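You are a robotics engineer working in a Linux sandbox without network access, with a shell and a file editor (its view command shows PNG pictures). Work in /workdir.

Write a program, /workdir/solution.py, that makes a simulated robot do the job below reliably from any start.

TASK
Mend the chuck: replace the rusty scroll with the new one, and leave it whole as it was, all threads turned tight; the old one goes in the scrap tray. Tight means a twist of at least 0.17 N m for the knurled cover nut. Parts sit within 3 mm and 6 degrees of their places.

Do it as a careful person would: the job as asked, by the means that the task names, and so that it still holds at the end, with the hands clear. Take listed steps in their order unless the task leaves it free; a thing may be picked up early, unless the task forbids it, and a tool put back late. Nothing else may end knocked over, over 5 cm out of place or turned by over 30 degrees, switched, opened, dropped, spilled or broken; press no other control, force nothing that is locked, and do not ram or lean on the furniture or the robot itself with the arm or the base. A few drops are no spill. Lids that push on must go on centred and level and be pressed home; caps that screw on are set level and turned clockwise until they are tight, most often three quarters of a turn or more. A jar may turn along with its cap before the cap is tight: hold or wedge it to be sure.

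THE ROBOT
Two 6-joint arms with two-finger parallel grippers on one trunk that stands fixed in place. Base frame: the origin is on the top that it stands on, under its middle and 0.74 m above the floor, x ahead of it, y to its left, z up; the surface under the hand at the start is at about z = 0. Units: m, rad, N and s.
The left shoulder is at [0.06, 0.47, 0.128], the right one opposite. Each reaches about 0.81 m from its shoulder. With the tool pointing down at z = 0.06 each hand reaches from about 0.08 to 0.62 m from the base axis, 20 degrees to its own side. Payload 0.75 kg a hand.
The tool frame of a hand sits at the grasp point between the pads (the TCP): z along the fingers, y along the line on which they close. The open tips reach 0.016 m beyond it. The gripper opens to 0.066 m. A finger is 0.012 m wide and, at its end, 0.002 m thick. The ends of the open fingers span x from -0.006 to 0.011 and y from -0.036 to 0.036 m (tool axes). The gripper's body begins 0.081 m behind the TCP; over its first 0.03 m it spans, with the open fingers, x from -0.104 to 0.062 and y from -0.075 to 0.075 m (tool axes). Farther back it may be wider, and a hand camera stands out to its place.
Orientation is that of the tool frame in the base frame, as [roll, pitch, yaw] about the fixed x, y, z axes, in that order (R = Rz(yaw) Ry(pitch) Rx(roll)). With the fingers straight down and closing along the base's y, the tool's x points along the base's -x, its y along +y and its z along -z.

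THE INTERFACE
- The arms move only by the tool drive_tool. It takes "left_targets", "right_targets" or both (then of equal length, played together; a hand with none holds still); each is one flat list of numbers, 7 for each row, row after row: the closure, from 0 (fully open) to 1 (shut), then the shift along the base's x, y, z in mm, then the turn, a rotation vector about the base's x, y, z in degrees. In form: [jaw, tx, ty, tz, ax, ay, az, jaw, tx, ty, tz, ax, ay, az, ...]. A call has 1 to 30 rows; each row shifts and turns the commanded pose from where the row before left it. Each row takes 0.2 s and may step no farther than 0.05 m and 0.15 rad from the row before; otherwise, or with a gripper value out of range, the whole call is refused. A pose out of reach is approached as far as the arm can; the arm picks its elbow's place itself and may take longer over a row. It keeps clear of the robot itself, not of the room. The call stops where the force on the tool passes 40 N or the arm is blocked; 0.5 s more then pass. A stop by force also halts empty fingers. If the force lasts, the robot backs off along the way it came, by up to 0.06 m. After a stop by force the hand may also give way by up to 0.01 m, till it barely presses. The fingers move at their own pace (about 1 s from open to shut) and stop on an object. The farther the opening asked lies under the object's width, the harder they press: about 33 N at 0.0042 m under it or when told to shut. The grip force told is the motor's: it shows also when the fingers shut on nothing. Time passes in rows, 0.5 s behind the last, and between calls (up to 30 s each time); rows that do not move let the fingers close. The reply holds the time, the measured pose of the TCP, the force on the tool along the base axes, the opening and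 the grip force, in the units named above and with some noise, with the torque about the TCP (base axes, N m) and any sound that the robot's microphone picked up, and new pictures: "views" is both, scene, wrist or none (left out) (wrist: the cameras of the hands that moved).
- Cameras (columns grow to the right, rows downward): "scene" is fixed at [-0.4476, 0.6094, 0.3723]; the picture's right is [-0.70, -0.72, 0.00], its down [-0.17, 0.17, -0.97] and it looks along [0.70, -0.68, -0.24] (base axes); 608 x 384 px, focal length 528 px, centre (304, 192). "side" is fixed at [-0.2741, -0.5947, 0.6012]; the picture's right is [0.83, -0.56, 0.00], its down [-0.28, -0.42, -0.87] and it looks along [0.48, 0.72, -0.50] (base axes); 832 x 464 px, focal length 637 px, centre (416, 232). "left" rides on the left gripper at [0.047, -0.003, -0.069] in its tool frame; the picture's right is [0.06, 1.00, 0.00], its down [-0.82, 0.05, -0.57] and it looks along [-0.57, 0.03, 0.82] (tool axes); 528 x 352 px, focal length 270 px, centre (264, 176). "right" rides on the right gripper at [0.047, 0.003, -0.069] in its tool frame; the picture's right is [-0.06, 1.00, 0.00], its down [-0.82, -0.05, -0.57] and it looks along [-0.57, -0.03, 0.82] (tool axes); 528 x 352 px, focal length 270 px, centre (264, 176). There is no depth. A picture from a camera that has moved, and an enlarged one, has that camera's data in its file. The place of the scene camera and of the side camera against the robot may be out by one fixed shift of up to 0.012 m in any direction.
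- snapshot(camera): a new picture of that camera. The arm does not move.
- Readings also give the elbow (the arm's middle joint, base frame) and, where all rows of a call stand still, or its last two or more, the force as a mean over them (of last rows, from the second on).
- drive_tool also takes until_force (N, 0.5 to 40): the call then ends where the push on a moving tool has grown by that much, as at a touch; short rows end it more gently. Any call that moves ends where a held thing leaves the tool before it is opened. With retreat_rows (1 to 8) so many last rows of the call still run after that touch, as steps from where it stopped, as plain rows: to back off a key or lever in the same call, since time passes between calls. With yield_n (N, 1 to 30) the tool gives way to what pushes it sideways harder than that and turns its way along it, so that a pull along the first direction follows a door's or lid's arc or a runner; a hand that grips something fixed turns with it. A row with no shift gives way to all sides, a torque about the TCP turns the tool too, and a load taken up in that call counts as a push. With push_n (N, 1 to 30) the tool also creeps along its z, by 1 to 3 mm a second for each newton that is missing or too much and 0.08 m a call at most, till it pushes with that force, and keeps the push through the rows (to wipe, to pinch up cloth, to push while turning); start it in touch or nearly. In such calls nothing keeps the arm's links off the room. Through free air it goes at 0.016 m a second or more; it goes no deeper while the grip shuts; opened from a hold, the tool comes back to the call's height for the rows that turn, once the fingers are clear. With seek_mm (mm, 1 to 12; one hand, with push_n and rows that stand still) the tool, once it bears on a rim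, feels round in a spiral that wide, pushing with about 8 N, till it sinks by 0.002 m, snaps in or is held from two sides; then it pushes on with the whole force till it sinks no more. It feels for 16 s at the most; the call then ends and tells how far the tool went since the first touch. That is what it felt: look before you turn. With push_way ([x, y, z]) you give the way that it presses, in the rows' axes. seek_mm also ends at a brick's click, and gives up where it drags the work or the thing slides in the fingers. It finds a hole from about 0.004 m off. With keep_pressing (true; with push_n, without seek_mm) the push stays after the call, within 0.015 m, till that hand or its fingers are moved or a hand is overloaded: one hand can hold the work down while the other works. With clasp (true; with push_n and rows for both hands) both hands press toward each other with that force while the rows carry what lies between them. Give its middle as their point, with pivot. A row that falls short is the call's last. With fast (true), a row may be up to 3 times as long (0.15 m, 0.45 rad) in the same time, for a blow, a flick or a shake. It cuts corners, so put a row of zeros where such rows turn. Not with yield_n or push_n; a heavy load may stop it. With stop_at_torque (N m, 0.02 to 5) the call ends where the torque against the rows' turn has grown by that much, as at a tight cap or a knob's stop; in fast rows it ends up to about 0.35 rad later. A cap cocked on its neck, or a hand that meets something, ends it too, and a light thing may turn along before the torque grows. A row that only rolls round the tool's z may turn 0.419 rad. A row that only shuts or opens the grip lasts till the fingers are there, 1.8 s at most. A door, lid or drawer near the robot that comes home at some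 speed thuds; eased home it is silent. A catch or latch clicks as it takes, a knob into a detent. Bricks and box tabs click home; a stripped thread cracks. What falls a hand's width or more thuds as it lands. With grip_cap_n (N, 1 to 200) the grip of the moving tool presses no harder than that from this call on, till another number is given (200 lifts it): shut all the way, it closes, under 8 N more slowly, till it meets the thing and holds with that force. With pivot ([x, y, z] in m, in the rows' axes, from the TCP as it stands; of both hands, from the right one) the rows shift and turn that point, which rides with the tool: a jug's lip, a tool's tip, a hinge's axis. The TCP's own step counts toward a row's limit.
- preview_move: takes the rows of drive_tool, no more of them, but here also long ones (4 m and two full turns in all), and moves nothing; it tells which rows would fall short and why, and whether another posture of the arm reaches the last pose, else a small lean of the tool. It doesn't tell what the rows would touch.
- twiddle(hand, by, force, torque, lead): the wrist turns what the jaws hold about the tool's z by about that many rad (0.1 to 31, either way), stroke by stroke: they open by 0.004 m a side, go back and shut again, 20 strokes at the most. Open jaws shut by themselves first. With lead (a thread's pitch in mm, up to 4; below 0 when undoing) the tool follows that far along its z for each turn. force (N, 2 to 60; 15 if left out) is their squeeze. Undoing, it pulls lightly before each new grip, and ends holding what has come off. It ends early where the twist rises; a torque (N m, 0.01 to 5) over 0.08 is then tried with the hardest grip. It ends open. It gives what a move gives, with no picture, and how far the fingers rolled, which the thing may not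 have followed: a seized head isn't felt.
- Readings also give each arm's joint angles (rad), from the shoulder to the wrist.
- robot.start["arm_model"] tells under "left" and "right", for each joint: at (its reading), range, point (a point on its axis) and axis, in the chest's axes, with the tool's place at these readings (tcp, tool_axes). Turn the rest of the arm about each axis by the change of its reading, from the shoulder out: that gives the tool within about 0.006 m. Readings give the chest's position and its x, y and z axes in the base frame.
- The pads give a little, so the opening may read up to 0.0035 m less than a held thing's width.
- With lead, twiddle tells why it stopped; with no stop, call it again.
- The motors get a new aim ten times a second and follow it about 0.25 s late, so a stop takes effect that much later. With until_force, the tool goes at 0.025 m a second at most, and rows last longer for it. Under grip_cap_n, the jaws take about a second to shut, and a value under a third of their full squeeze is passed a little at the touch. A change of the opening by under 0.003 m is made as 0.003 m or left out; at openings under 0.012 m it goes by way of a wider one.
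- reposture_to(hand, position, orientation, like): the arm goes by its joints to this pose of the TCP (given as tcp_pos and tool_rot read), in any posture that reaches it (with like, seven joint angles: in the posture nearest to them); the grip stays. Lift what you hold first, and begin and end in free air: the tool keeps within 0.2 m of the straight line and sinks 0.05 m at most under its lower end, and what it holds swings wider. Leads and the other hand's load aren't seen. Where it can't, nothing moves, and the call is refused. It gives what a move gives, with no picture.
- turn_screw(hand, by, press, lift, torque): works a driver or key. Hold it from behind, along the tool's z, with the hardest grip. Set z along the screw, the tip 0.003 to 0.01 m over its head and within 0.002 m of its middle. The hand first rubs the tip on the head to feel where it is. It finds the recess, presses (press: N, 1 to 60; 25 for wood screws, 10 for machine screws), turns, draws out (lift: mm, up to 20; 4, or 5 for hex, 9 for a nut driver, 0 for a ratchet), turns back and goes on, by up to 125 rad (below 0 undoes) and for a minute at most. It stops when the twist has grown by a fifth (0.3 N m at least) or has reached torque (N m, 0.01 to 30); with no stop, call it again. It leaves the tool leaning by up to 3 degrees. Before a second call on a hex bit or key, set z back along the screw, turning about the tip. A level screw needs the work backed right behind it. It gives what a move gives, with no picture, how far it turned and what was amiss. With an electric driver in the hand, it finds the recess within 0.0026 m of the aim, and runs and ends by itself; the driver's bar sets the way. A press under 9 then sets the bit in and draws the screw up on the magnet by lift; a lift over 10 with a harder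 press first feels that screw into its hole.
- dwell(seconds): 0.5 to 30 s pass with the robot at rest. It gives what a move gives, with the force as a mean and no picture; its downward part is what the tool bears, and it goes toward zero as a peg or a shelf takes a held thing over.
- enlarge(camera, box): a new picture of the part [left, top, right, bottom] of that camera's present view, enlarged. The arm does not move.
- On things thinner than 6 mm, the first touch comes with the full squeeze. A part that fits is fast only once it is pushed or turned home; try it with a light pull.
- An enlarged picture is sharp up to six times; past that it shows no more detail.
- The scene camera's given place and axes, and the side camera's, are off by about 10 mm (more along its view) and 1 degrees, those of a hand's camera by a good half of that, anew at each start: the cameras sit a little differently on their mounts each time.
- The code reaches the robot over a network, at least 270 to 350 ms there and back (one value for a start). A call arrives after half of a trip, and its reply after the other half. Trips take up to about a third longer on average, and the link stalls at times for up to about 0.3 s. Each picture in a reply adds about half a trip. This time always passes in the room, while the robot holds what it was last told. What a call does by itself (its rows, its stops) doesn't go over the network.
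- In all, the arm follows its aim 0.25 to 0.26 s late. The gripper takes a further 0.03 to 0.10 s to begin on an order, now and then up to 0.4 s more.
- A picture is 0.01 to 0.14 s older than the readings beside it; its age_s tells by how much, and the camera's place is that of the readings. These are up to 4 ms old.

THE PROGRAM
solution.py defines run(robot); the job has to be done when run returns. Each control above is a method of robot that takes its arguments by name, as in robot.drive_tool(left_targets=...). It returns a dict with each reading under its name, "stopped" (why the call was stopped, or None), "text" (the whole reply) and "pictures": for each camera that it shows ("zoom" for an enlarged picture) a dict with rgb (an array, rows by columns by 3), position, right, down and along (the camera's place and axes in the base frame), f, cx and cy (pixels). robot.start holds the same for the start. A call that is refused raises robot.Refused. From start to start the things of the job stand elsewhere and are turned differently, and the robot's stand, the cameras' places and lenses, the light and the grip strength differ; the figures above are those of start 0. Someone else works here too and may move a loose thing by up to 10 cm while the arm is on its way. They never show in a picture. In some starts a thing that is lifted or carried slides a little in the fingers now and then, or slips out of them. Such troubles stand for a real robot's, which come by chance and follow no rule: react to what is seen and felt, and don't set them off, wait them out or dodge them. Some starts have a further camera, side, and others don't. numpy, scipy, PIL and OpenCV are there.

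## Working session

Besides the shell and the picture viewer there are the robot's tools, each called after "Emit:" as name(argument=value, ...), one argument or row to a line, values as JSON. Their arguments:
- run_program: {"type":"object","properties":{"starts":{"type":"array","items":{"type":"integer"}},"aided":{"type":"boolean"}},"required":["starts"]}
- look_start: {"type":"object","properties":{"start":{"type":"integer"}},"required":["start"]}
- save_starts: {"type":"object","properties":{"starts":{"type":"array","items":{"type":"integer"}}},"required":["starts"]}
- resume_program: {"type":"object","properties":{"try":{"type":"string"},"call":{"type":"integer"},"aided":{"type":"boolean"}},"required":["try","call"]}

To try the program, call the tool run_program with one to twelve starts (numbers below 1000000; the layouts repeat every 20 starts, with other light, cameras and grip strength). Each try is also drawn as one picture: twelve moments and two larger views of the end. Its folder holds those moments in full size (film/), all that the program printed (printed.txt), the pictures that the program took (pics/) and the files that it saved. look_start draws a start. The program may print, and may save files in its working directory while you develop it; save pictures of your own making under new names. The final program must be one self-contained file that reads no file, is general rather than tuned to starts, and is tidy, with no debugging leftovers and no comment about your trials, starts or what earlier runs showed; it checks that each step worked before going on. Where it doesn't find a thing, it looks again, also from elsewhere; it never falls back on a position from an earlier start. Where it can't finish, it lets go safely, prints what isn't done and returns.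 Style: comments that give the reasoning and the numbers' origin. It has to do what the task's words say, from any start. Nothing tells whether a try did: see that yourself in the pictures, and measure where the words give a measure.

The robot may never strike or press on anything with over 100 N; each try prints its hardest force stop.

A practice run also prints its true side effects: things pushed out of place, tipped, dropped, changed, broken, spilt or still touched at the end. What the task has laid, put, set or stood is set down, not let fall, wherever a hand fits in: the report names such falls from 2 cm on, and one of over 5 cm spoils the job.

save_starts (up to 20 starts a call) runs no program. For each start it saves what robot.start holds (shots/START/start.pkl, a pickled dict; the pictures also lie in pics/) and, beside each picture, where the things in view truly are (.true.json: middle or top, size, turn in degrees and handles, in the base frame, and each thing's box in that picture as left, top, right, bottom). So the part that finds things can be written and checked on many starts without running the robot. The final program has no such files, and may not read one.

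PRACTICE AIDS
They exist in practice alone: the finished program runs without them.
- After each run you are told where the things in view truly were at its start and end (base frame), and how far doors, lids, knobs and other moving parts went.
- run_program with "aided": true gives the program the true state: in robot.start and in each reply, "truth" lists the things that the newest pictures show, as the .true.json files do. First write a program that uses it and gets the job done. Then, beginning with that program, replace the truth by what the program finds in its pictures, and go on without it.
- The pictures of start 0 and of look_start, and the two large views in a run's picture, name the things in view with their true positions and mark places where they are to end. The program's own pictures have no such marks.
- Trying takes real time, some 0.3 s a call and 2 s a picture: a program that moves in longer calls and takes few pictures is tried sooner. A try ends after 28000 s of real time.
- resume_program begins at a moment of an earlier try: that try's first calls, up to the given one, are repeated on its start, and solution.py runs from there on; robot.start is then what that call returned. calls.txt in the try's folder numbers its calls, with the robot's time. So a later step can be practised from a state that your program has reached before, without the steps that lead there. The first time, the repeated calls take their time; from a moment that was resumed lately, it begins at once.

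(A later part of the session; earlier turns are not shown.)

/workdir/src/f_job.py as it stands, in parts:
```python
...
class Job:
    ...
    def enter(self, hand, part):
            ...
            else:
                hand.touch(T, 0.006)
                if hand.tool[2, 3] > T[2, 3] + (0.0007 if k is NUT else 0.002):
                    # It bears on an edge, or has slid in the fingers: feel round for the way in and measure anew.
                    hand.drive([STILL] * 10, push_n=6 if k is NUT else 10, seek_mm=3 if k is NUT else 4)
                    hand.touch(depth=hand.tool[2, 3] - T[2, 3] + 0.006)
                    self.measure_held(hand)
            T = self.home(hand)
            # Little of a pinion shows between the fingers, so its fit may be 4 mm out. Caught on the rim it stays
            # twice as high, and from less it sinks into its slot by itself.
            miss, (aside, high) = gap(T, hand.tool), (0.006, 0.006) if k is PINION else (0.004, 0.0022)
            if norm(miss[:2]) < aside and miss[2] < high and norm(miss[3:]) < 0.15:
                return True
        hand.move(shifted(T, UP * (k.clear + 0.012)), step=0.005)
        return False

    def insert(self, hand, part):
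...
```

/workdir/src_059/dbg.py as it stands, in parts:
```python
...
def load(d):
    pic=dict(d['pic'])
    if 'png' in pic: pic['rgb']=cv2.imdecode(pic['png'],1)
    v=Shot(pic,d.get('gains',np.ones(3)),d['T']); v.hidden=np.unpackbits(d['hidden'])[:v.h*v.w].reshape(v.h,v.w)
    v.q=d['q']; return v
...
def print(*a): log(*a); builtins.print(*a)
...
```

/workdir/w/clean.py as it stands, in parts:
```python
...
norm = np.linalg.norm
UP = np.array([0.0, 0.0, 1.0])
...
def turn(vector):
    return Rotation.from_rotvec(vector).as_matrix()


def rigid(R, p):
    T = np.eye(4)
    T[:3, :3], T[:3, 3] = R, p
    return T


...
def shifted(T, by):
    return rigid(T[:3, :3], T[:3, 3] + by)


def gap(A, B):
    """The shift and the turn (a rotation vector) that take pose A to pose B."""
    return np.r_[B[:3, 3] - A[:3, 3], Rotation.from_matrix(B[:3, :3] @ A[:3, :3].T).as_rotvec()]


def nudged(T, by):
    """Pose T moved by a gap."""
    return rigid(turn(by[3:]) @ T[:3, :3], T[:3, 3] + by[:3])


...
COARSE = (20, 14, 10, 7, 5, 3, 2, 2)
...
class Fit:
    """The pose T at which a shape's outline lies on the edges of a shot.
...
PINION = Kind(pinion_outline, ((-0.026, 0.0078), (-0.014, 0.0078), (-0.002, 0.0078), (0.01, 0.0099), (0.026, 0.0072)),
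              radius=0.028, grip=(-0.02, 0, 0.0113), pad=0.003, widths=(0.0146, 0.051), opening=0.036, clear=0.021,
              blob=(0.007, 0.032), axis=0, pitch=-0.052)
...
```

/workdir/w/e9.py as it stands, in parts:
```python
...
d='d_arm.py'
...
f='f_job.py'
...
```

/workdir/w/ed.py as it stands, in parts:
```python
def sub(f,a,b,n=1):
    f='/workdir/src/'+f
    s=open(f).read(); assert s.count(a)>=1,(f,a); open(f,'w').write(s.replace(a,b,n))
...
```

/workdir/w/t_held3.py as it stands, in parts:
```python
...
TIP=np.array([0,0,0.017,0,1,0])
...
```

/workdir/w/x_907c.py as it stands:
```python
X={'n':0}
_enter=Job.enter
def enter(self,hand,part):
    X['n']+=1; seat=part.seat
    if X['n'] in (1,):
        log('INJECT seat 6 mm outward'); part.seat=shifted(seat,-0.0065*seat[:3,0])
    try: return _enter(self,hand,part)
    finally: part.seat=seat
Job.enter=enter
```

```bash
cd /workdir && cat src/a_geom.py; cat w/t_held3.py | head -40
```

```text
"""Mend the chuck: replace its rusty scroll by the new one.

The chuck lies on its face. Three knurled nuts hold the back cover, the cover holds three pinions in their slots,
and the pinions lie over the scroll. The right hand takes these off in that order and parks them on bare table,
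the left hand sets the rusty scroll in the scrap tray, and the right hand builds the chuck up round the new scroll.

The fits have about a millimetre of play, while the fingertips lie millimetres and degrees from where they are
read. So each arm is first calibrated by its own camera against the chuck, and each part is measured before it is
gripped, again in the fingers, and once more in its seat. All places come from the pictures of the hand cameras.

Units are m, rad, N and N m. A pose is a 4 x 4 matrix, in the base frame unless it says otherwise.
"""
import contextlib
import dataclasses
import functools
import itertools
import math

import cv2
import numpy as np
from scipy import ndimage
from scipy.optimize import least_squares
from scipy.spatial.transform import Rotation


class Slipped(Exception):
    """The part is no longer in the fingers."""


class GiveUp(Exception):
    """The job cannot go on."""


# ------------------------------------------------------------------------------------------------------- Geometry

inv = np.linalg.inv
norm = np.linalg.norm
UP = np.array([0.0, 0.0, 1.0])
STILL = np.zeros(6)


def turn(vector):
    return Rotation.from_rotvec(vector).as_matrix()


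def rigid(R, p):
    T = np.eye(4)
    T[:3, :3], T[:3, 3] = R, p
    return T


def apply(T, points):
    return np.asarray(points) @ T[:3, :3].T + T[:3, 3]


def shifted(T, by):
    return rigid(T[:3, :3], T[:3, 3] + by)


def gap(A, B):
    """The shift and the turn (a rotation vector) that take pose A to pose B."""
    return np.r_[B[:3, 3] - A[:3, 3], Rotation.from_matrix(B[:3, :3] @ A[:3, :3].T).as_rotvec()]


def nudged(T, by):
    """Pose T moved by a gap."""
    return rigid(turn(by[3:]) @ T[:3, :3], T[:3, 3] + by[:3])


def level(angle):
    """The horizontal unit vector at this angle."""
    return np.array([math.cos(angle), math.sin(angle), 0.0])


def upright(p, yaw=0.0):
    return rigid(turn(UP * yaw), p)


def spun(T, angle):
    """Pose T turned about its own z."""
    return T @ upright([0, 0, 0], angle)


def downward(p, yaw, lean=0.0):
    """A tool pose with the fingers down and the camera looking toward yaw; lean tips the fingers that way."""
    return rigid(turn(UP * yaw) @ turn([0, -lean, 0]) @ np.diag([-1.0, 1.0, -1.0]), p)


def heading(T):
    return math.atan2(T[1, 0], T[0, 0])


def tilt(T):
    return math.acos(np.clip(T[2, 2], -1, 1))


def twist(A, B):
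    """How far pose B is turned from pose A about their z."""
    M = A[:3, :3].T @ B[:3, :3]
    return math.atan2(M[1, 0] - M[0, 1], M[0, 0] + M[1, 1])


def wrap(angle):
    return (angle + np.pi) % (2 * np.pi) - np.pi
exec(open('/workdir/w/lib.py').read())
from multiprocessing import Pool
cv2.setNumThreads(1)
rows=[d for d in pickle.load(open('/workdir/w/held.pkl','rb')) if int(d['run'][:3])>=29 and 'fit' in d and d['truth']]
TIP=np.array([0,0,0.017,0,1,0])
def v1(s,held):
    spread=np.array([0.002,0.0004,0.003,0.01,0.008,0.005]); o=pinion_outline
    fits=[Fit(s,o,shifted(held,UP*sl),spread,COARSE) for sl in np.arange(4)*0.004]
    fit=max(fits,key=lambda f:f.score+0.1*(f is fits[0]))
    if fit.score<0.5:
        spread[4]=0.08
        fits=[fit]+[Fit(s,o,nudged(held,TIP*a),spread,COARSE) for a in np.arange(-0.6,0.7,0.15)]
        fit=max(fits,key=lambda f:f.score+0.2*(f is fits[0]))
    return (fit.T if fit.score>0.45 else held),fit.score
def make(th,bonus,sx,sz,far):
    def v(s,held):
        spread=np.array([sx,0.0004,sz,0.01,0.008,0.005]); o=pinion_outline
        fits=[Fit(s,o,shifted(held,UP*sl),spread,COARSE) for sl in np.arange(4)*0.004]
        fit=max(fits,key=lambda f:f.score+0.1*(f is fits[0]))
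        if fit.score<th:
            tips=np.r_[-0.06,0.06,-0.12,0.12]
            fits=[fit]+[Fit(s,o,nudged(held,TIP*a),spread,COARSE) for a in tips]
            fit=max(fits,key=lambda f:f.score+bonus*(f is fits[0]))
        if fit.score<0.5:
            spread[4]=0.08
            fits=[fit]+[Fit(s,o,nudged(held,TIP*a),spread,COARSE) for a in np.arange(-0.6,0.7,0.15)]
            fit=max(fits,key=lambda f:f.score+far*(f is fits[0]))
        return (fit.T if fit.score>0.45 else held),fit.score
    return v
V={'now':v1,'near.15':make(0.85,0.15,0.002,0.003,0.2),'near.25':make(0.75,0.25,0.002,0.003,0.2),'tight':make(0,0.15,0.0005,0.0007,0.2),'none':lambda s,h:(h,0)}
def one(d):
    s=load(d); s.T=d['mount']; T=d['fit']; t=min(d['truth'],key=lambda t:norm(np.array(t['centre'])-T[:3,3]))
    if norm(np.array(t['centre'])-T[:3,3])>0.05: return None
    r=[t['centre'][2]*1000]
    for k,v in V.items():
        H,sc=v(s,d['held']); T=d['tool']@H; r+=[T[2,3]*1000-t['centre'][2]*1000,np.degrees(math.asin(T[2,0]))-(t['tilt']-90),sc]
    return r
if __name__=='__main__':
    sel=[d for i,d in enumerate(rows) if i%3==0 or 0.07<d['fit'][2,3]<0.095]
    A=np.array([r for r in Pool(2).map(one,sel) if r])
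```

```bash
cd /workdir && cat src/c_shapes.py | sed -n 95,216p; cat w/lib.py | head -40
```

```text
    radius: float           # of its footprint
    grip: tuple             # the TCP's place in its frame: the tips, 16 mm further, stay off what it rests on
    pad: float              # how far along the tool's x that place lies from the TCP, toward the pads' middle
    widths: tuple           # the openings that are read while it is held, the proper one first
    opening: float          # of the fingers on their way to it
    clear: float            # how far over its landing it comes free of the chuck
    blob: tuple             # radii of a disc that it fills and of one that holds it
    axis: int = 2           # of its frame, round which it is turned
    pitch: float = 0.0      # about its y, when it lies on the table
    landing: float = 0.0    # how far over its seat it stays when it is only put on

    def hull(self):
        points = np.vstack([ring(UP * z, radius, 16)[:, :3] for z, radius in self.profile])
        return np.roll(points, self.axis + 1, axis=1)


# Scroll and cover are taken by their hubs, a nut by its disc, a pinion by the tail that stands out of the chuck.
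SCROLL = Kind(scroll_outline, ((0, 0.024), (0, 0.048), (0.009, 0.048), (0.031, 0.025)), radius=0.048,
              grip=(0, 0, 0.031), pad=0.003, widths=(0.0495, 0.028), opening=0.063, clear=0.0323, blob=(0.042, 0.054))
COVER = Kind(cover_outline, ((0, 0.03), (0, 0.063), (0.004, 0.063), (0.024, 0.021)), radius=0.063,
             grip=(0, 0, 0.023), pad=0.003, widths=(0.041,), opening=0.06, clear=0.0135, blob=(0.056, 0.07))
NUT = Kind(nut_outline, ((0, 0.008), (0.006, 0.012), (0.016, 0.012)), radius=0.013,
           grip=(0, 0, 0.02), pad=0, widths=(0.0228,), opening=0.042, clear=0.0035, blob=(0.009, 0.018),
           landing=THREAD)
PINION = Kind(pinion_outline, ((-0.026, 0.0078), (-0.014, 0.0078), (-0.002, 0.0078), (0.01, 0.0099), (0.026, 0.0072)),
              radius=0.028, grip=(-0.02, 0, 0.0113), pad=0.003, widths=(0.0146, 0.051), opening=0.036, clear=0.021,
              blob=(0.007, 0.032), axis=0, pitch=-0.052)


class Part:
    """A part, its seat in the chuck, and the pose at which it is believed to be (None if unknown)."""

    def __init__(self, name, kind, colour, seat, pose=None):
        self.name, self.kind, self.colour, self.seat, self.pose = name, kind, colour, seat, pose
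        self.has_fallen = False

    @property
    def built_in(self):
        """Whether it is known to sit in its seat, and not just thought to be near it."""
        return self.pose is self.seat

    @property
    def over_seat(self):
        return norm(self.pose[:2, 3] - self.seat[:2, 3]) < 0.006

    @property
    def at_seat(self):
        return self.over_seat and abs(self.pose[2, 3] - self.seat[2, 3]) < 0.015

    def nearest_seat(self, T):
        """The seat, for the cover turned to the one of its three ways that is nearest to T."""
        ways = SLOT_ANGLES if self.kind is COVER else [0]
        return min((spun(self.seat, a) for a in ways), key=lambda S: abs(twist(S, T)))

    def toppled(self, T):
        return tilt(T) > {NUT: 0.5, SCROLL: np.pi / 2}.get(self.kind, np.inf)

    def outline(self, T):
        if self.toppled(T):
            return toppled_nut_outline if self.kind is NUT else toppled_scroll_outline
        return self.kind.outline

    def likeness(self, shot, fit):
        """A fit's score, or 0 if it rests on so few points that it may be chance. A nut has teeth and chamfers, so
        its rough score counts. Wood grain may pass that too, but a nut's colour stands out by about 0.8 as well.
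        A scroll's spiral face has only two edges, which fit more easily than the three of its hub's side."""
        if fit.points < 45:
            return 0
        if self.kind is NUT:
            return fit.rough_score + (shot.contrast(self.colour, apply(fit.T, NUT.hull)) - 0.8) / 2
        return fit.score - 0.12 * self.toppled(fit.T)

    def likeliest(self, shot, poses, spread, reaches):
        """The best of the fits that begin at these poses."""
        fits = (Fit(shot, self.outline(T), T, spread, reaches) for T in poses)
        return max(fits, key=lambda fit: self.likeness(shot, fit))

    def foot(self, T, height):
        """The point at this height under its middle, when it has the pose T."""
        return np.r_[apply(T, DISC * (self.kind is NUT))[:2], height]

    def standing(self, p, R):
        """The pose with the axes R whose middle is over p and whose lowest point is as high as p."""
        return rigid(R, p - self.foot(rigid(R, [0, 0, 0]), (self.kind.hull @ R[2]).min()))

    def lying(self, p, yaw, tip=0.0):
        return self.standing(p, turn(UP * yaw) @ turn([0, self.kind.pitch + tip, 0]))

    def ways_to_lie(self, p):
        """The poses in which it may rest at p. A nut may be upside down, on both its rims (56 degrees) or on edge.
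        A wide part that has fallen may lean on something, on a stud by 11 degrees."""
        around = np.radians(range(0, 360, 20))
        if self.kind is NUT:
            toppled = [self.lying(p, yaw, tip) for yaw in around for tip in (0.98, np.pi / 2)]
            return [self.lying(p, 0), self.lying(p, 0, np.pi), *toppled]
        if self.kind is PINION:
            return [self.lying(p, yaw) for yaw in around]
        yaw = heading(self.pose) if self.kind is COVER else 0
        poses = [self.lying(p, yaw + a) for a in np.radians(range(-50, 51, 10) if self.kind is COVER else [0])]
        if self.has_fallen:
            poses += [self.standing(p, turn(0.2 * level(a)) @ turn(UP * yaw)) for a in around[::2]]
        if self.colour == 'rust':       # it will do for scrap either way up
            poses.append(self.lying(p, 0, np.pi))
        return poses

    def discs(self):
        """The part as discs (middle, radius, top) for the height map."""
        axis = self.pose[:3, self.kind.axis]
        middles = [(self.pose[:3, 3] + along * axis, radius) for along, radius in self.kind.profile]
        return [(p, radius, p[2] + radius * norm(axis[:2])) for p, radius in middles]

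    def grasp(self, yaw, lean=0.0, midway=False):
        """The tool's pose in the part's frame, at its grip or else midway, leant about the pads (10 mm further)."""
        T = downward(np.multiply(self.kind.grip, UP if midway else 1) - UP * 0.01, yaw, lean)
        return shifted(T, -self.kind.pad * T[:3, 0] - 0.01 * T[:3, 2])

    def opening(self, T):
        """How far the fingers open to take it with the tool at T."""
        if self.kind is PINION and abs(T[:3, 1] @ self.pose[:3, 0]) > 0.7:
            return OPEN
        return 0.046 if self.kind is SCROLL and self.toppled(self.pose) else self.kind.opening
import sys,glob; sys.path.insert(0,'/workdir/w')
from mont import mont
for f in sorted(glob.glob('/workdir/src/[a-f]_*.py'))+['/workdir/src/dbg.py']: exec(compile(open(f).read(),f,'exec'))
def data(run): return pickle.load(open(f'/workdir/runs/{run}/data.pkl','rb'))
KINDS={'nut':NUT,'cover':COVER,'pinion':PINION,'new scroll':SCROLL,'rusty scroll':SCROLL}
print=builtins.print
```

```bash
cd /workdir && cat > w/t_held5.py <<'EOF'
exec(open('/workdir/w/t_held3.py').read().split("def v1")[0])
def one(d):
    s=load(d); s.T=d['mount']; T=d['fit']; t=min(d['truth'],key=lambda t:norm(np.array(t['centre'])-T[:3,3])); held=d['held']
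    if norm(np.array(t['centre'])-T[:3,3])>0.05: return None
    true=t['tilt']-90-np.degrees(math.asin((d['tool']@held)[2,0]))
    spread=np.array([0.002,0.0004,0.003,0.01,0.008,0.005]); o=pinion_outline
    f0=Fit(s,o,held,spread,COARSE)
    if f0.score>0.62 and abs(true)<6: return None
    fits=[f0]+[Fit(s,o,shifted(held,UP*sl),spread,COARSE) for sl in np.arange(1,4)*0.004]
    fit=max(fits,key=lambda f:f.score+0.1*(f is fits[0]))
    spread[4]=0.08
    b=max((Fit(s,o,nudged(held,TIP*a),spread,COARSE) for a in -np.arange(0.2,0.7,0.15)),key=lambda f:f.score)
    pads=np.array([0.003,0,held[2,3]])
    c=max((Fit(s,o,rigid(R,pads-R@pads)@held,spread,COARSE) for R in (turn([0,-a,0]) for a in np.arange(0.2,0.85,0.15))),key=lambda f:f.score)
    return d['run'],d['i'],round(true,1),round(fit.score,2),'lin',round(b.score,2),round(-np.degrees(gap(held,b.T)[4]),1),'piv',round(c.score,2),round(-np.degrees(gap(held,c.T)[4]),1),c.points
if __name__=='__main__':
    R=[r for r in Pool(2).map(one,rows) if r]
    print(len(rows),len(R),sum(r[3]<0.5 for r in R))
    for r in R:
        if abs(r[2])>=6 or (r[3]<0.5 and max(r[5],r[8])>r[3]+0.1): print(*r)
EOF
time python3 w/t_held5.py
```

```text
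1874 231 23
038_start67 77 -0.6 0.23 lin 0.4 29.6 piv 0.45 44.8 29
038_start67 78 -0.4 0.23 lin 0.29 29.1 piv 0.38 38.1 32
038_start74 73 -6.4 0.55 lin 0.34 11.0 piv 0.36 9.9 55
042_start307 48 -0.2 0.46 lin 0.48 8.4 piv 0.62 49.0 16
042_start307 52 -5.3 0.48 lin 0.39 11.1 piv 0.65 47.0 17
043_start400 39 19.4 0.67 lin 0.83 13.9 piv 0.83 13.7 58
043_start408 71 16.6 0.62 lin 0.44 11.8 piv 0.44 11.6 54
060_start907 46 1.1 0.49 lin 0.64 11.9 piv 0.6 20.3 25
real	1m16.290s
user	2m9.053s
sys	0m13.143s
```

```bash
cd /workdir && python3 - <<'EOF'
exec(open('w/ed.py').read())
sub('src/f_job.py','''            # Little of a pinion shows between the fingers, so its fit may be 4 mm out. Caught on the rim it stays
            # twice as high, and from less it sinks into its slot by itself.
            miss, (aside, high) = gap(T, hand.tool), (0.006, 0.006) if k is PINION else (0.004, 0.0022)
            if norm(miss[:2]) < aside and miss[2] < high and norm(miss[3:]) < 0.15:
                return True
''','''            # Little of a pinion shows between the fingers, so its fit may be 4 mm out. Caught on the rim it stays
            # twice as high, and from less it sinks into its slot by itself. If it has tipped so far that its head
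            # is out of the picture, the hand sinks deeper than a seated pinion would let it.
            miss = gap(T, hand.tool)
            aside, low, high = (0.006, -0.0045, 0.006) if k is PINION else (0.004, -np.inf, 0.0022)
            if norm(miss[:2]) < aside and low < miss[2] < high and norm(miss[3:]) < 0.15:
                return True
''')
EOF
./mk.sh w/x_907.py w/x_907c.py
```

```text
Traceback (most recent call last):
  File "<stdin>", line 2, in <module>
  File "<string>", line 3, in sub
FileNotFoundError: [Errno 2] No such file or directory: '/workdir/src/src/f_job.py'
```

Emit:
resume_program(
  try="059_start907",
  call=669,
  aided=true,
)

```text
start 907: the program ran to its end; ended at 2959 s after 773 calls; force stops 0; side effects: none; picture: runs/064_start907/film.png
truly, at the start (base frame, m): new scroll middle [0.143, -0.202, 0.016], turned 15.0 degrees; green back cover middle [0.17, 0.0, 0.1], turned -90.0 degrees; bevel pinion middle [0.226, 0.0, 0.077], turned 89.0 degrees; bevel pinion middle [0.142, 0.049, 0.077], turned -150.0 degrees; bevel pinion middle [0.142, -0.049, 0.077], turned 151.0 degrees; knurled cover nut middle [0.198, -0.048, 0.1], turned -90.0 degrees; knurled cover nut middle [0.198, 0.048, 0.1], turned -90.0 degrees; knurled cover nut middle [0.114, 0.0, 0.1], turned -90.0 degrees; scrap top [0.2, 0.28, 0.004], turned -90.0 degrees; leaflet middle [0.42, -0.051, 0.133], turned -93.0 degrees; scrap tray middle [0.2, 0.28, 0.016], turned -90.0 degrees
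truly, at the end (base frame, m): new scroll middle [0.17, 0.0, 0.071], turned 80.0 degrees; green back cover middle [0.239, -0.303, 0.012], turned -136.0 degrees; bevel pinion middle [0.243, -0.002, 0.034], turned 134.0 degrees; bevel pinion middle [0.343, -0.364, 0.009], turned -112.0 degrees; bevel pinion middle [0.277, -0.42, 0.009], turned 64.0 degrees; knurled cover nut middle [0.27, -0.128, 0.008], turned 61.0 degrees; knurled cover nut middle [0.044, -0.141, 0.008], turned -51.0 degrees; rusty scroll middle [0.2, 0.283, 0.02], turned -69.0 degrees; scrap top [0.2, 0.28, 0.004], turned -90.0 degrees; scrap tray middle [0.2, 0.28, 0.016], turned -90.0 degrees; lid middle [0.55, -0.56, 0.153], turned -90.0 degrees; box of nitrile gloves middle [0.53, 0.48, 0.033], turned -85.0 degrees; penetrating oil can middle [0.55, -0.56, 0.081], turned -90.0 degrees; leaflet middle [0.42, -0.051, 0.133], turned -93.0 degrees
GIVEUP in 11 fit the first pinion : the first pinion would not go to its place
```

```bash
cd /workdir && cat w/ed.py; cut -c1-220 runs/064_start907/log.txt | head -120
```

```text
def sub(f,a,b,n=1):
    f='/workdir/src/'+f
    s=open(f).read(); assert s.count(a)>=1,(f,a); open(f,'w').write(s.replace(a,b,n))
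def between(f,a,b,new):
    """replace from the start of a up to (not including) b"""
    f='/workdir/src/'+f
    s=open(f).read(); i=s.index(a); j=s.index(b,i+1) if b else len(s); open(f,'w').write(s[:i]+new+s[j:])
    0 #1  measure_held pic0 s0.57/47 rel [-16.4  -0.    9.4] -0.0 [34.4 -222.4 30.9 y-146 t3.4] true [  36 -221   32] y124 t93
    0 #1  == 11 fit the first pinion cp call 669
    0 #1   INJECT seat 6 mm outward
 1116 #672   measure_held pic1 s0.45/49 rel [-16.4  -0.    9.4] -0.0 [223.5 6.6 128.2 y-178 t0.7] true [236  -1 127] y89 t89
 1133 #688      after touch tool [234.4 8.1 90.4 y2 t179.9] est [218.0 7.5 81.0 y-178 t0.1] true [231   0  88] y108 t110
 1133 #688   touch e[-0.   0.5  0. ] F[-0.5  0.1  5.8]
 1141 #695      after touch tool [233.3 8.9 76.2 y3 t179.5] est [216.9 8.0 66.9 y-177 t0.5] true [235   0  83] y127 t137
 1141 #695   touch e F[-1.5  1.7  8.8]
 1141 #696   measure_held pic4 s0.33/24 rel [-16.4  -0.    9.4] -0.0 [216.9 8.0 66.9 y-177 t0.5] true [235   0  83] y127 t137
 1141 #696  enter ok
 1149 #701  release strain [-10.  14.   2. -10.  -4.   5.] relax [-0.1  0.1 -1.1] open [ 0.4  0.1 -0.2]
 1152 #705  seated first pinion FAIL pic6 s0.26/90 d[-2.7 -0.2  0.3] true [243  -2  34] y134 t180
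 1156 #708   inspect first pinion FAIL pic7 s0.33/90 [213.5 6.8 77.0 y-178 t0.0] true [243  -2  34] y134 t180 d
 1232 #737   inspect first pinion FAIL pic15 s0.93/43 [-99.6 -539.7 9.2 y-140 t2.9] true [ 277 -420    9] y64 t93 d
 1260 #751  pick FAIL w0.0000 g26
 1266 #756   inspect first pinion FAIL pic17 s0.36/90 [213.5 6.8 77.0 y-178 t0.0] true [243  -2  34] y134 t180 d
 1315 #774   inspect first pinion FAIL pic22 s0.41/92 [236.1 31.8 9.2 y-105 t3.4] true [243  -2  34] y134 t180 d
 1363 #790   inspect first pinion FAIL pic26 s0.83/47 [-101.9 -542.0 9.2 y-139 t2.8] true [ 277 -420    9] y64 t93 d
 1395 #808  pick FAIL w0.0000 g26
 1401 #813   inspect first pinion FAIL pic28 s0.31/90 [213.5 6.8 77.0 y-178 t0.0] true [243  -2  34] y134 t180 d
 1482 #843   inspect first pinion FAIL pic36 s0.83/47 [-101.9 -541.6 9.2 y-139 t2.8] true [ 277 -420    9] y64 t93 d
 1516 #862  pick FAIL w0.0000 g26
 1522 #867   inspect first pinion FAIL pic38 s0.39/90 [213.5 6.8 77.0 y-178 t0.0] true [243  -2  34] y134 t180 d
 1596 #894   inspect first pinion FAIL pic46 s0.42/91 [229.6 28.3 9.2 y100 t3.4] true [243  -2  34] y134 t180 d
 1606 #898   inspect first pinion FAIL pic47 s0.41/90 [222.7 67.3 9.2 y101 t3.0] true [243  -2  34] y134 t180 d
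 1649 #914  pick FAIL w0.0000 g26
 1655 #919   inspect first pinion FAIL pic50 s0.36/90 [213.5 6.8 77.0 y-178 t0.0] true [243  -2  34] y134 t180 d
 1705 #937   inspect first pinion FAIL pic55 s0.31/90 [235.8 30.6 9.2 y75 t3.0] true [243  -2  34] y134 t180 d
 1752 #952   inspect first pinion FAIL pic59 s0.43/92 [229.1 30.2 9.2 y-81 t3.0] true [243  -2  34] y134 t180 d
 1797 #968  pick FAIL w0.0000 g26
 1803 #973   inspect first pinion FAIL pic62 s0.41/91 [213.5 6.8 77.0 y-178 t0.0] true [243  -2  34] y134 t180 d
 1853 #991   inspect first pinion FAIL pic67 s0.32/91 [235.5 30.8 9.2 y76 t2.9] true [243  -2  34] y134 t180 d
 1897 #1006   inspect first pinion FAIL pic71 s0.41/92 [228.4 30.8 9.1 y100 t3.2] true [243  -2  34] y134 t180 d
 1906 #1010   inspect first pinion FAIL pic72 s0.39/88 [222.4 66.3 9.1 y101 t3.2] true [243  -2  34] y134 t180 d
 1929 #1017   inspect first pinion FAIL pic73 s0.77/52 [-96.7 -541.9 9.2 y-138 t2.9] true [ 277 -420    9] y64 t93 d
 1962 #1035  pick FAIL w0.0000 g26
 1967 #1040   inspect first pinion FAIL pic75 s0.32/90 [213.5 6.8 77.0 y-178 t0.0] true [243  -2  34] y134 t180 d
 2016 #1058   inspect first pinion FAIL pic80 s0.40/90 [236.4 32.4 9.3 y-104 t3.6] true [243  -2  34] y134 t180 d
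 2064 #1074   inspect first pinion FAIL pic84 s0.87/45 [-110.9 -548.0 9.2 y-140 t2.9] true [ 277 -420    9] y64 t93 d
 2095 #1090  pick FAIL w0.0000 g26
 2101 #1095   inspect first pinion FAIL pic86 s0.33/84 [213.5 6.8 77.0 y-178 t0.0] true [243  -2  34] y134 t180 d
 2149 #1113   inspect first pinion FAIL pic91 s0.37/92 [233.7 20.4 9.1 y74 t3.2] true [243  -2  34] y134 t180 d
 2194 #1128   inspect first pinion FAIL pic95 s0.41/92 [229.4 30.0 9.2 y-80 t3.0] true [243  -2  34] y134 t180 d
 2203 #1132   inspect first pinion FAIL pic96 s0.41/91 [223.2 66.7 9.2 y100 t3.1] true [243  -2  34] y134 t180 d
 2250 #1153  pick FAIL w0.0000 g26
 2257 #1158   inspect first pinion FAIL pic99 s0.32/92 [213.5 6.8 77.0 y-178 t0.0] true [243  -2  34] y134 t180 d
 2335 #1187   inspect first pinion FAIL pic107 s0.57/40 [-106.2 -544.8 9.2 y-140 t2.8] true [ 277 -420    9] y64 t93 d
 2361 #1200  pick FAIL w0.0000 g26
 2367 #1205   inspect first pinion FAIL pic109 s0.37/90 [213.5 6.8 77.0 y-178 t0.0] true [243  -2  34] y134 t180 d
 2413 #1223   inspect first pinion FAIL pic114 s0.34/92 [234.0 20.8 9.1 y74 t3.2] true [243  -2  34] y134 t180 d
 2457 #1238   inspect first pinion FAIL pic118 s0.41/91 [223.1 65.4 9.2 y100 t2.9] true [243  -2  34] y134 t180 d
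 2483 #1246   inspect first pinion FAIL pic119 s0.54/54 [-97.4 -539.3 9.2 y-140 t2.9] true [ 277 -420    9] y64 t93 d
 2512 #1261  pick FAIL w0.0000 g26
 2518 #1266   inspect first pinion FAIL pic121 s0.31/90 [213.5 6.8 77.0 y-178 t0.0] true [243  -2  34] y134 t180 d
 2592 #1293   inspect first pinion FAIL pic129 s0.44/91 [222.6 66.8 9.1 y102 t3.2] true [243  -2  34] y134 t180 d
 2619 #1301   inspect first pinion FAIL pic130 s0.79/42 [-93.7 -539.7 9.2 y-139 t2.9] true [ 277 -420    9] y64 t93 d
 2652 #1319  pick FAIL w0.0000 g26
 2658 #1324   inspect first pinion FAIL pic132 s0.38/90 [213.5 6.8 77.0 y-178 t0.0] true [243  -2  34] y134 t180 d
 2705 #1342   inspect first pinion FAIL pic137 s0.40/91 [233.0 17.9 9.2 y75 t3.5] true [243  -2  34] y134 t180 d
 2752 #1357   inspect first pinion FAIL pic141 s0.38/92 [220.3 66.6 9.1 y-74 t3.1] true [243  -2  34] y134 t180 d
 2778 #1365   inspect first pinion FAIL pic142 s0.71/31 [-89.8 -535.3 9.2 y37 t3.0] true [ 277 -420    9] y64 t93 d
 2809 #1383  pick FAIL w0.0000 g26
 2815 #1388   inspect first pinion FAIL pic144 s0.32/90 [213.5 6.8 77.0 y-178 t0.0] true [243  -2  34] y134 t180 d
 2892 #1415   inspect first pinion FAIL pic152 s0.38/91 [222.5 70.3 9.2 y100 t3.0] true [243  -2  34] y134 t180 d
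 2943 #1436  pick FAIL w0.0000 g26
 2946 #1438  GIVEUP in 11 fit the first pinion : the first pinion would not go to its place
```

View /workdir/runs/064_start907/film.png

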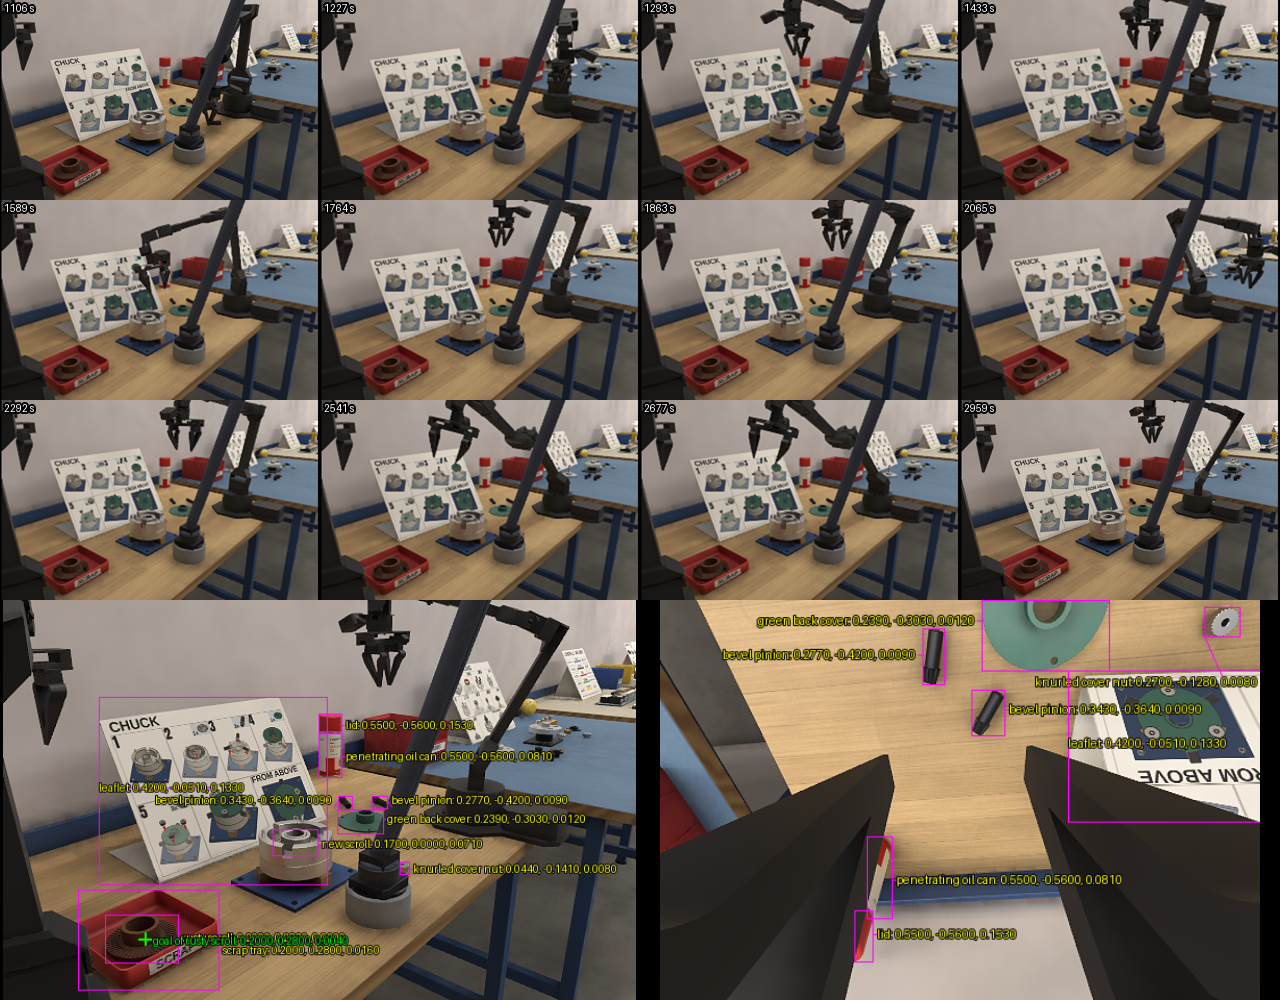

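```bash
cd /workdir && python3 - <<'EOF'
exec(open('w/ed.py').read())
sub('f_job.py','''            # Little of a pinion shows between the fingers, so its fit may be 4 mm out. Caught on the rim it stays
            # twice as high, and from less it sinks into its slot by itself.
            miss, (aside, high) = gap(T, hand.tool), (0.006, 0.006) if k is PINION else (0.004, 0.0022)
            if norm(miss[:2]) < aside and miss[2] < high and norm(miss[3:]) < 0.15:
                return True
''','''            # Little of a pinion shows between the fingers, so its fit may be 4 mm out. Caught on the rim it stays
            # twice as high, and from less it sinks into its slot by itself. If it has tipped so far that its head
            # is out of the picture, the hand sinks deeper than a seated pinion would let it.
            miss = gap(T, hand.tool)
            aside, low, high = (0.006, -0.0045, 0.006) if k is PINION else (0.004, -np.inf, 0.0022)
            if norm(miss[:2]) < aside and low < miss[2] < high and norm(miss[3:]) < 0.15:
                return True
''')
EOF
./mk.sh w/x_907.py w/x_907c.py && grep -n "low < miss" solution.py
```

```text
1666:            if norm(miss[:2]) < aside and low < miss[2] < high and norm(miss[3:]) < 0.15:
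```

Emit:
resume_program(
  try="059_start907",
  call=669,
  aided=true,
)

```text
start 907: the program ran to its end; ended at 1267 s after 119 calls; force stops 0; side effects: none; picture: runs/065_start907/film.png
truly, at the start (base frame, m): new scroll middle [0.143, -0.202, 0.016], turned 15.0 degrees; green back cover middle [0.17, 0.0, 0.1], turned -90.0 degrees; bevel pinion middle [0.226, 0.0, 0.077], turned 89.0 degrees; bevel pinion middle [0.142, 0.049, 0.077], turned -150.0 degrees; bevel pinion middle [0.142, -0.049, 0.077], turned 151.0 degrees; knurled cover nut middle [0.198, -0.048, 0.1], turned -90.0 degrees; knurled cover nut middle [0.198, 0.048, 0.1], turned -90.0 degrees; knurled cover nut middle [0.114, 0.0, 0.1], turned -90.0 degrees; scrap top [0.2, 0.28, 0.004], turned -90.0 degrees; leaflet middle [0.42, -0.051, 0.133], turned -93.0 degrees; scrap tray middle [0.2, 0.28, 0.016], turned -90.0 degrees
truly, at the end (base frame, m): new scroll middle [0.17, 0.0, 0.071], turned 80.0 degrees; green back cover middle [0.239, -0.303, 0.012], turned -136.0 degrees; bevel pinion middle [0.227, 0.0, 0.077], turned 90.0 degrees; bevel pinion middle [0.343, -0.364, 0.009], turned -112.0 degrees; bevel pinion middle [0.277, -0.42, 0.009], turned 64.0 degrees; knurled cover nut middle [0.27, -0.128, 0.008], turned 61.0 degrees; knurled cover nut middle [0.044, -0.141, 0.008], turned -51.0 degrees; rusty scroll middle [0.2, 0.283, 0.02], turned -69.0 degrees; scrap top [0.2, 0.28, 0.004], turned -90.0 degrees; scrap tray middle [0.2, 0.28, 0.016], turned -90.0 degrees; lid middle [0.55, -0.56, 0.153], turned -90.0 degrees; box of nitrile gloves middle [0.53, 0.48, 0.033], turned -85.0 degrees; penetrating oil can middle [0.55, -0.56,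 0.081], turned -90.0 degrees; leaflet middle [0.42, -0.051, 0.133], turned -93.0 degrees
DONE 113s real, 6 cpu
```

```bash
cd /workdir && cut -c1-220 runs/065_start907/log.txt | head -50
```

```text
    0 #1  measure_held pic0 s0.57/47 rel [-16.4  -0.    9.4] -0.0 [34.4 -222.4 30.9 y-146 t3.4] true [  36 -221   32] y124 t93
    0 #1  == 11 fit the first pinion cp call 669
    0 #1   INJECT seat 6 mm outward
 1117 #672   measure_held pic1 s0.46/41 rel [-16.2   0.1   8.9] -0.0 [223.4 6.2 126.8 y-178 t0.8] true [236  -2 126] y89 t90
 1135 #689      after touch tool [234.0 7.7 89.4 y2 t179.9] est [217.8 7.0 80.5 y-178 t0.1] true [231   0  87] y110 t111
 1135 #689   touch e[-0.2  0.  -0.5] F[1.6 5.3 6.5]
 1141 #695      after touch tool [232.1 8.0 79.4 y3 t179.3] est [215.9 7.0 70.6 y-177 t0.7] true [232   0  84] y125 t131
 1141 #695   touch e F[-2.5  1.7  9.6]
 1141 #696   measure_held pic4 s0.48/21 rel [-16.2   0.1   8.9] -0.0 [215.9 7.0 70.6 y-177 t0.7] true [232   0  84] y125 t131
 1145 #697  enter FAIL
 1147 #699   measure_held pic5 s0.53/17 rel [-15.1   0.1  -6.4] 37.1 [219.4 6.3 146.4 y-179 t36.8] true [236  -1 145] y123 t131
 1164 #714      after touch tool [228.8 7.3 90.7 y2 t142.5] est [212.9 6.7 86.6 y-178 t0.5] true [227   1  89] y94 t94
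 1164 #714   touch e[ 1.4 -0.1  5.8] F[-0.3 -4.4  9. ]
 1164 #715   measure_held pic7 s0.57/21 rel [-14.   -0.2  -9.7] 37.0 [211.8 6.9 89.9 y-178 t0.5] true [227   1  89] y94 t94
 1167 #716  enter FAIL
 1167 #716  free_spot [136.0 -160.0 9.2 y-169 t3.0]
 1173 #718   measure_held pic8 s1.00/13 rel [-10.1  -0.1  -7.4] 37.1 [141.5 -157.4 41.2 y-169 t3.4] true [ 145 -160   40] y107 t98
 1181 #726      after touch tool [148.8 -156.8 14.7 y11 t145.6] est [136.5 -159.0 15.2 y-169 t2.6] true [ 139 -161   14] y106 t97
 1181 #726   touch e[0.5 1.  6.1] F[-2.1 -8.4 12.3]
 1190 #731   release strain [ -2.   6.   0.  11.  -6. -10.] relax [0.1 2.4 0.1] open [-0.5  0.3  0.2]
 1194 #734   inspect first pinion ok pic10 s0.88/90 [134.1 -155.8 8.1 y-169 t3.1] true [ 139 -159    9] y102 t93 d[-2.4  1.  -1.1]
 1207 #746    measure_held pic11 s0.60/50 rel [-18.2   0.3  15.6] -0.1 [131.5 -156.1 25.6 y-169 t3.0] true [ 139 -159   32] y102 t93
 1214 #748   measure_held pic12 s0.52/46 rel [-16.7  -0.4  12.3] -0.1 [215.3 6.5 128.1 y-178 t0.9] true [229  -2 129] y90 t90
 1239 #771      after touch tool [228.5 7.3 90.6 y2 t179.8] est [211.8 7.1 78.4 y-178 t0.2] true [225  -1  78] y85 t85
 1239 #771   touch e[ 0.3  0.3 -2.6] F[3.1 9.3 0.1]
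 1245 #777      after touch tool [231.1 7.4 87.4 y2 t179.6] est [214.3 7.2 75.2 y-178 t0.3] true [227  -1  77] y90 t90
 1245 #777   touch e F[ 1.8  6.8 11.3]
 1245 #778   measure_held pic15 s0.52/48 rel [-18.8  -0.5  12.3] -0.1 [212.2 7.2 75.2 y-178 t0.3] true [227   0  77] y90 t90
 1245 #778  enter ok
 1254 #783  release strain [-9. 16.  3. -4.  6.  0.] relax [-0.2  0.2  0. ] open [-0.2  0.7 -0.8]
 1254 #784  seated first pinion ok pic16 s0.66/90 d[-1.3 -0.3 -0.1] true [227   0  77] y90 t90
 1267 #787  DONE 113s real, 6 cpu
```

```bash
cd /workdir && cat src/[a-f]_*.py > solution.py && python3 -m py_compile solution.py && python3 w/lint.py solution.py; awk 'length>120' solution.py | wc -l; wc -l solution.py; grep -n -i "open(\|pickle\|truth\|imwrite\|run 0\|start [0-9]" solution.py; cp solution.py solution_066.py; cp -r src src_066; md5sum solution.py
```

```text
unused globals {'run'}
unused members {'__init__'}
unknown attrs {('table', 'mean')}
unused locals toppled_scroll_outline {'eye'}
unused locals nut_outline {'eye'}
unused locals grasps {'self'}
long [] 1803
0
1802 solution.py
288206e5ca1837ef7fec805df210e379  solution.py
```

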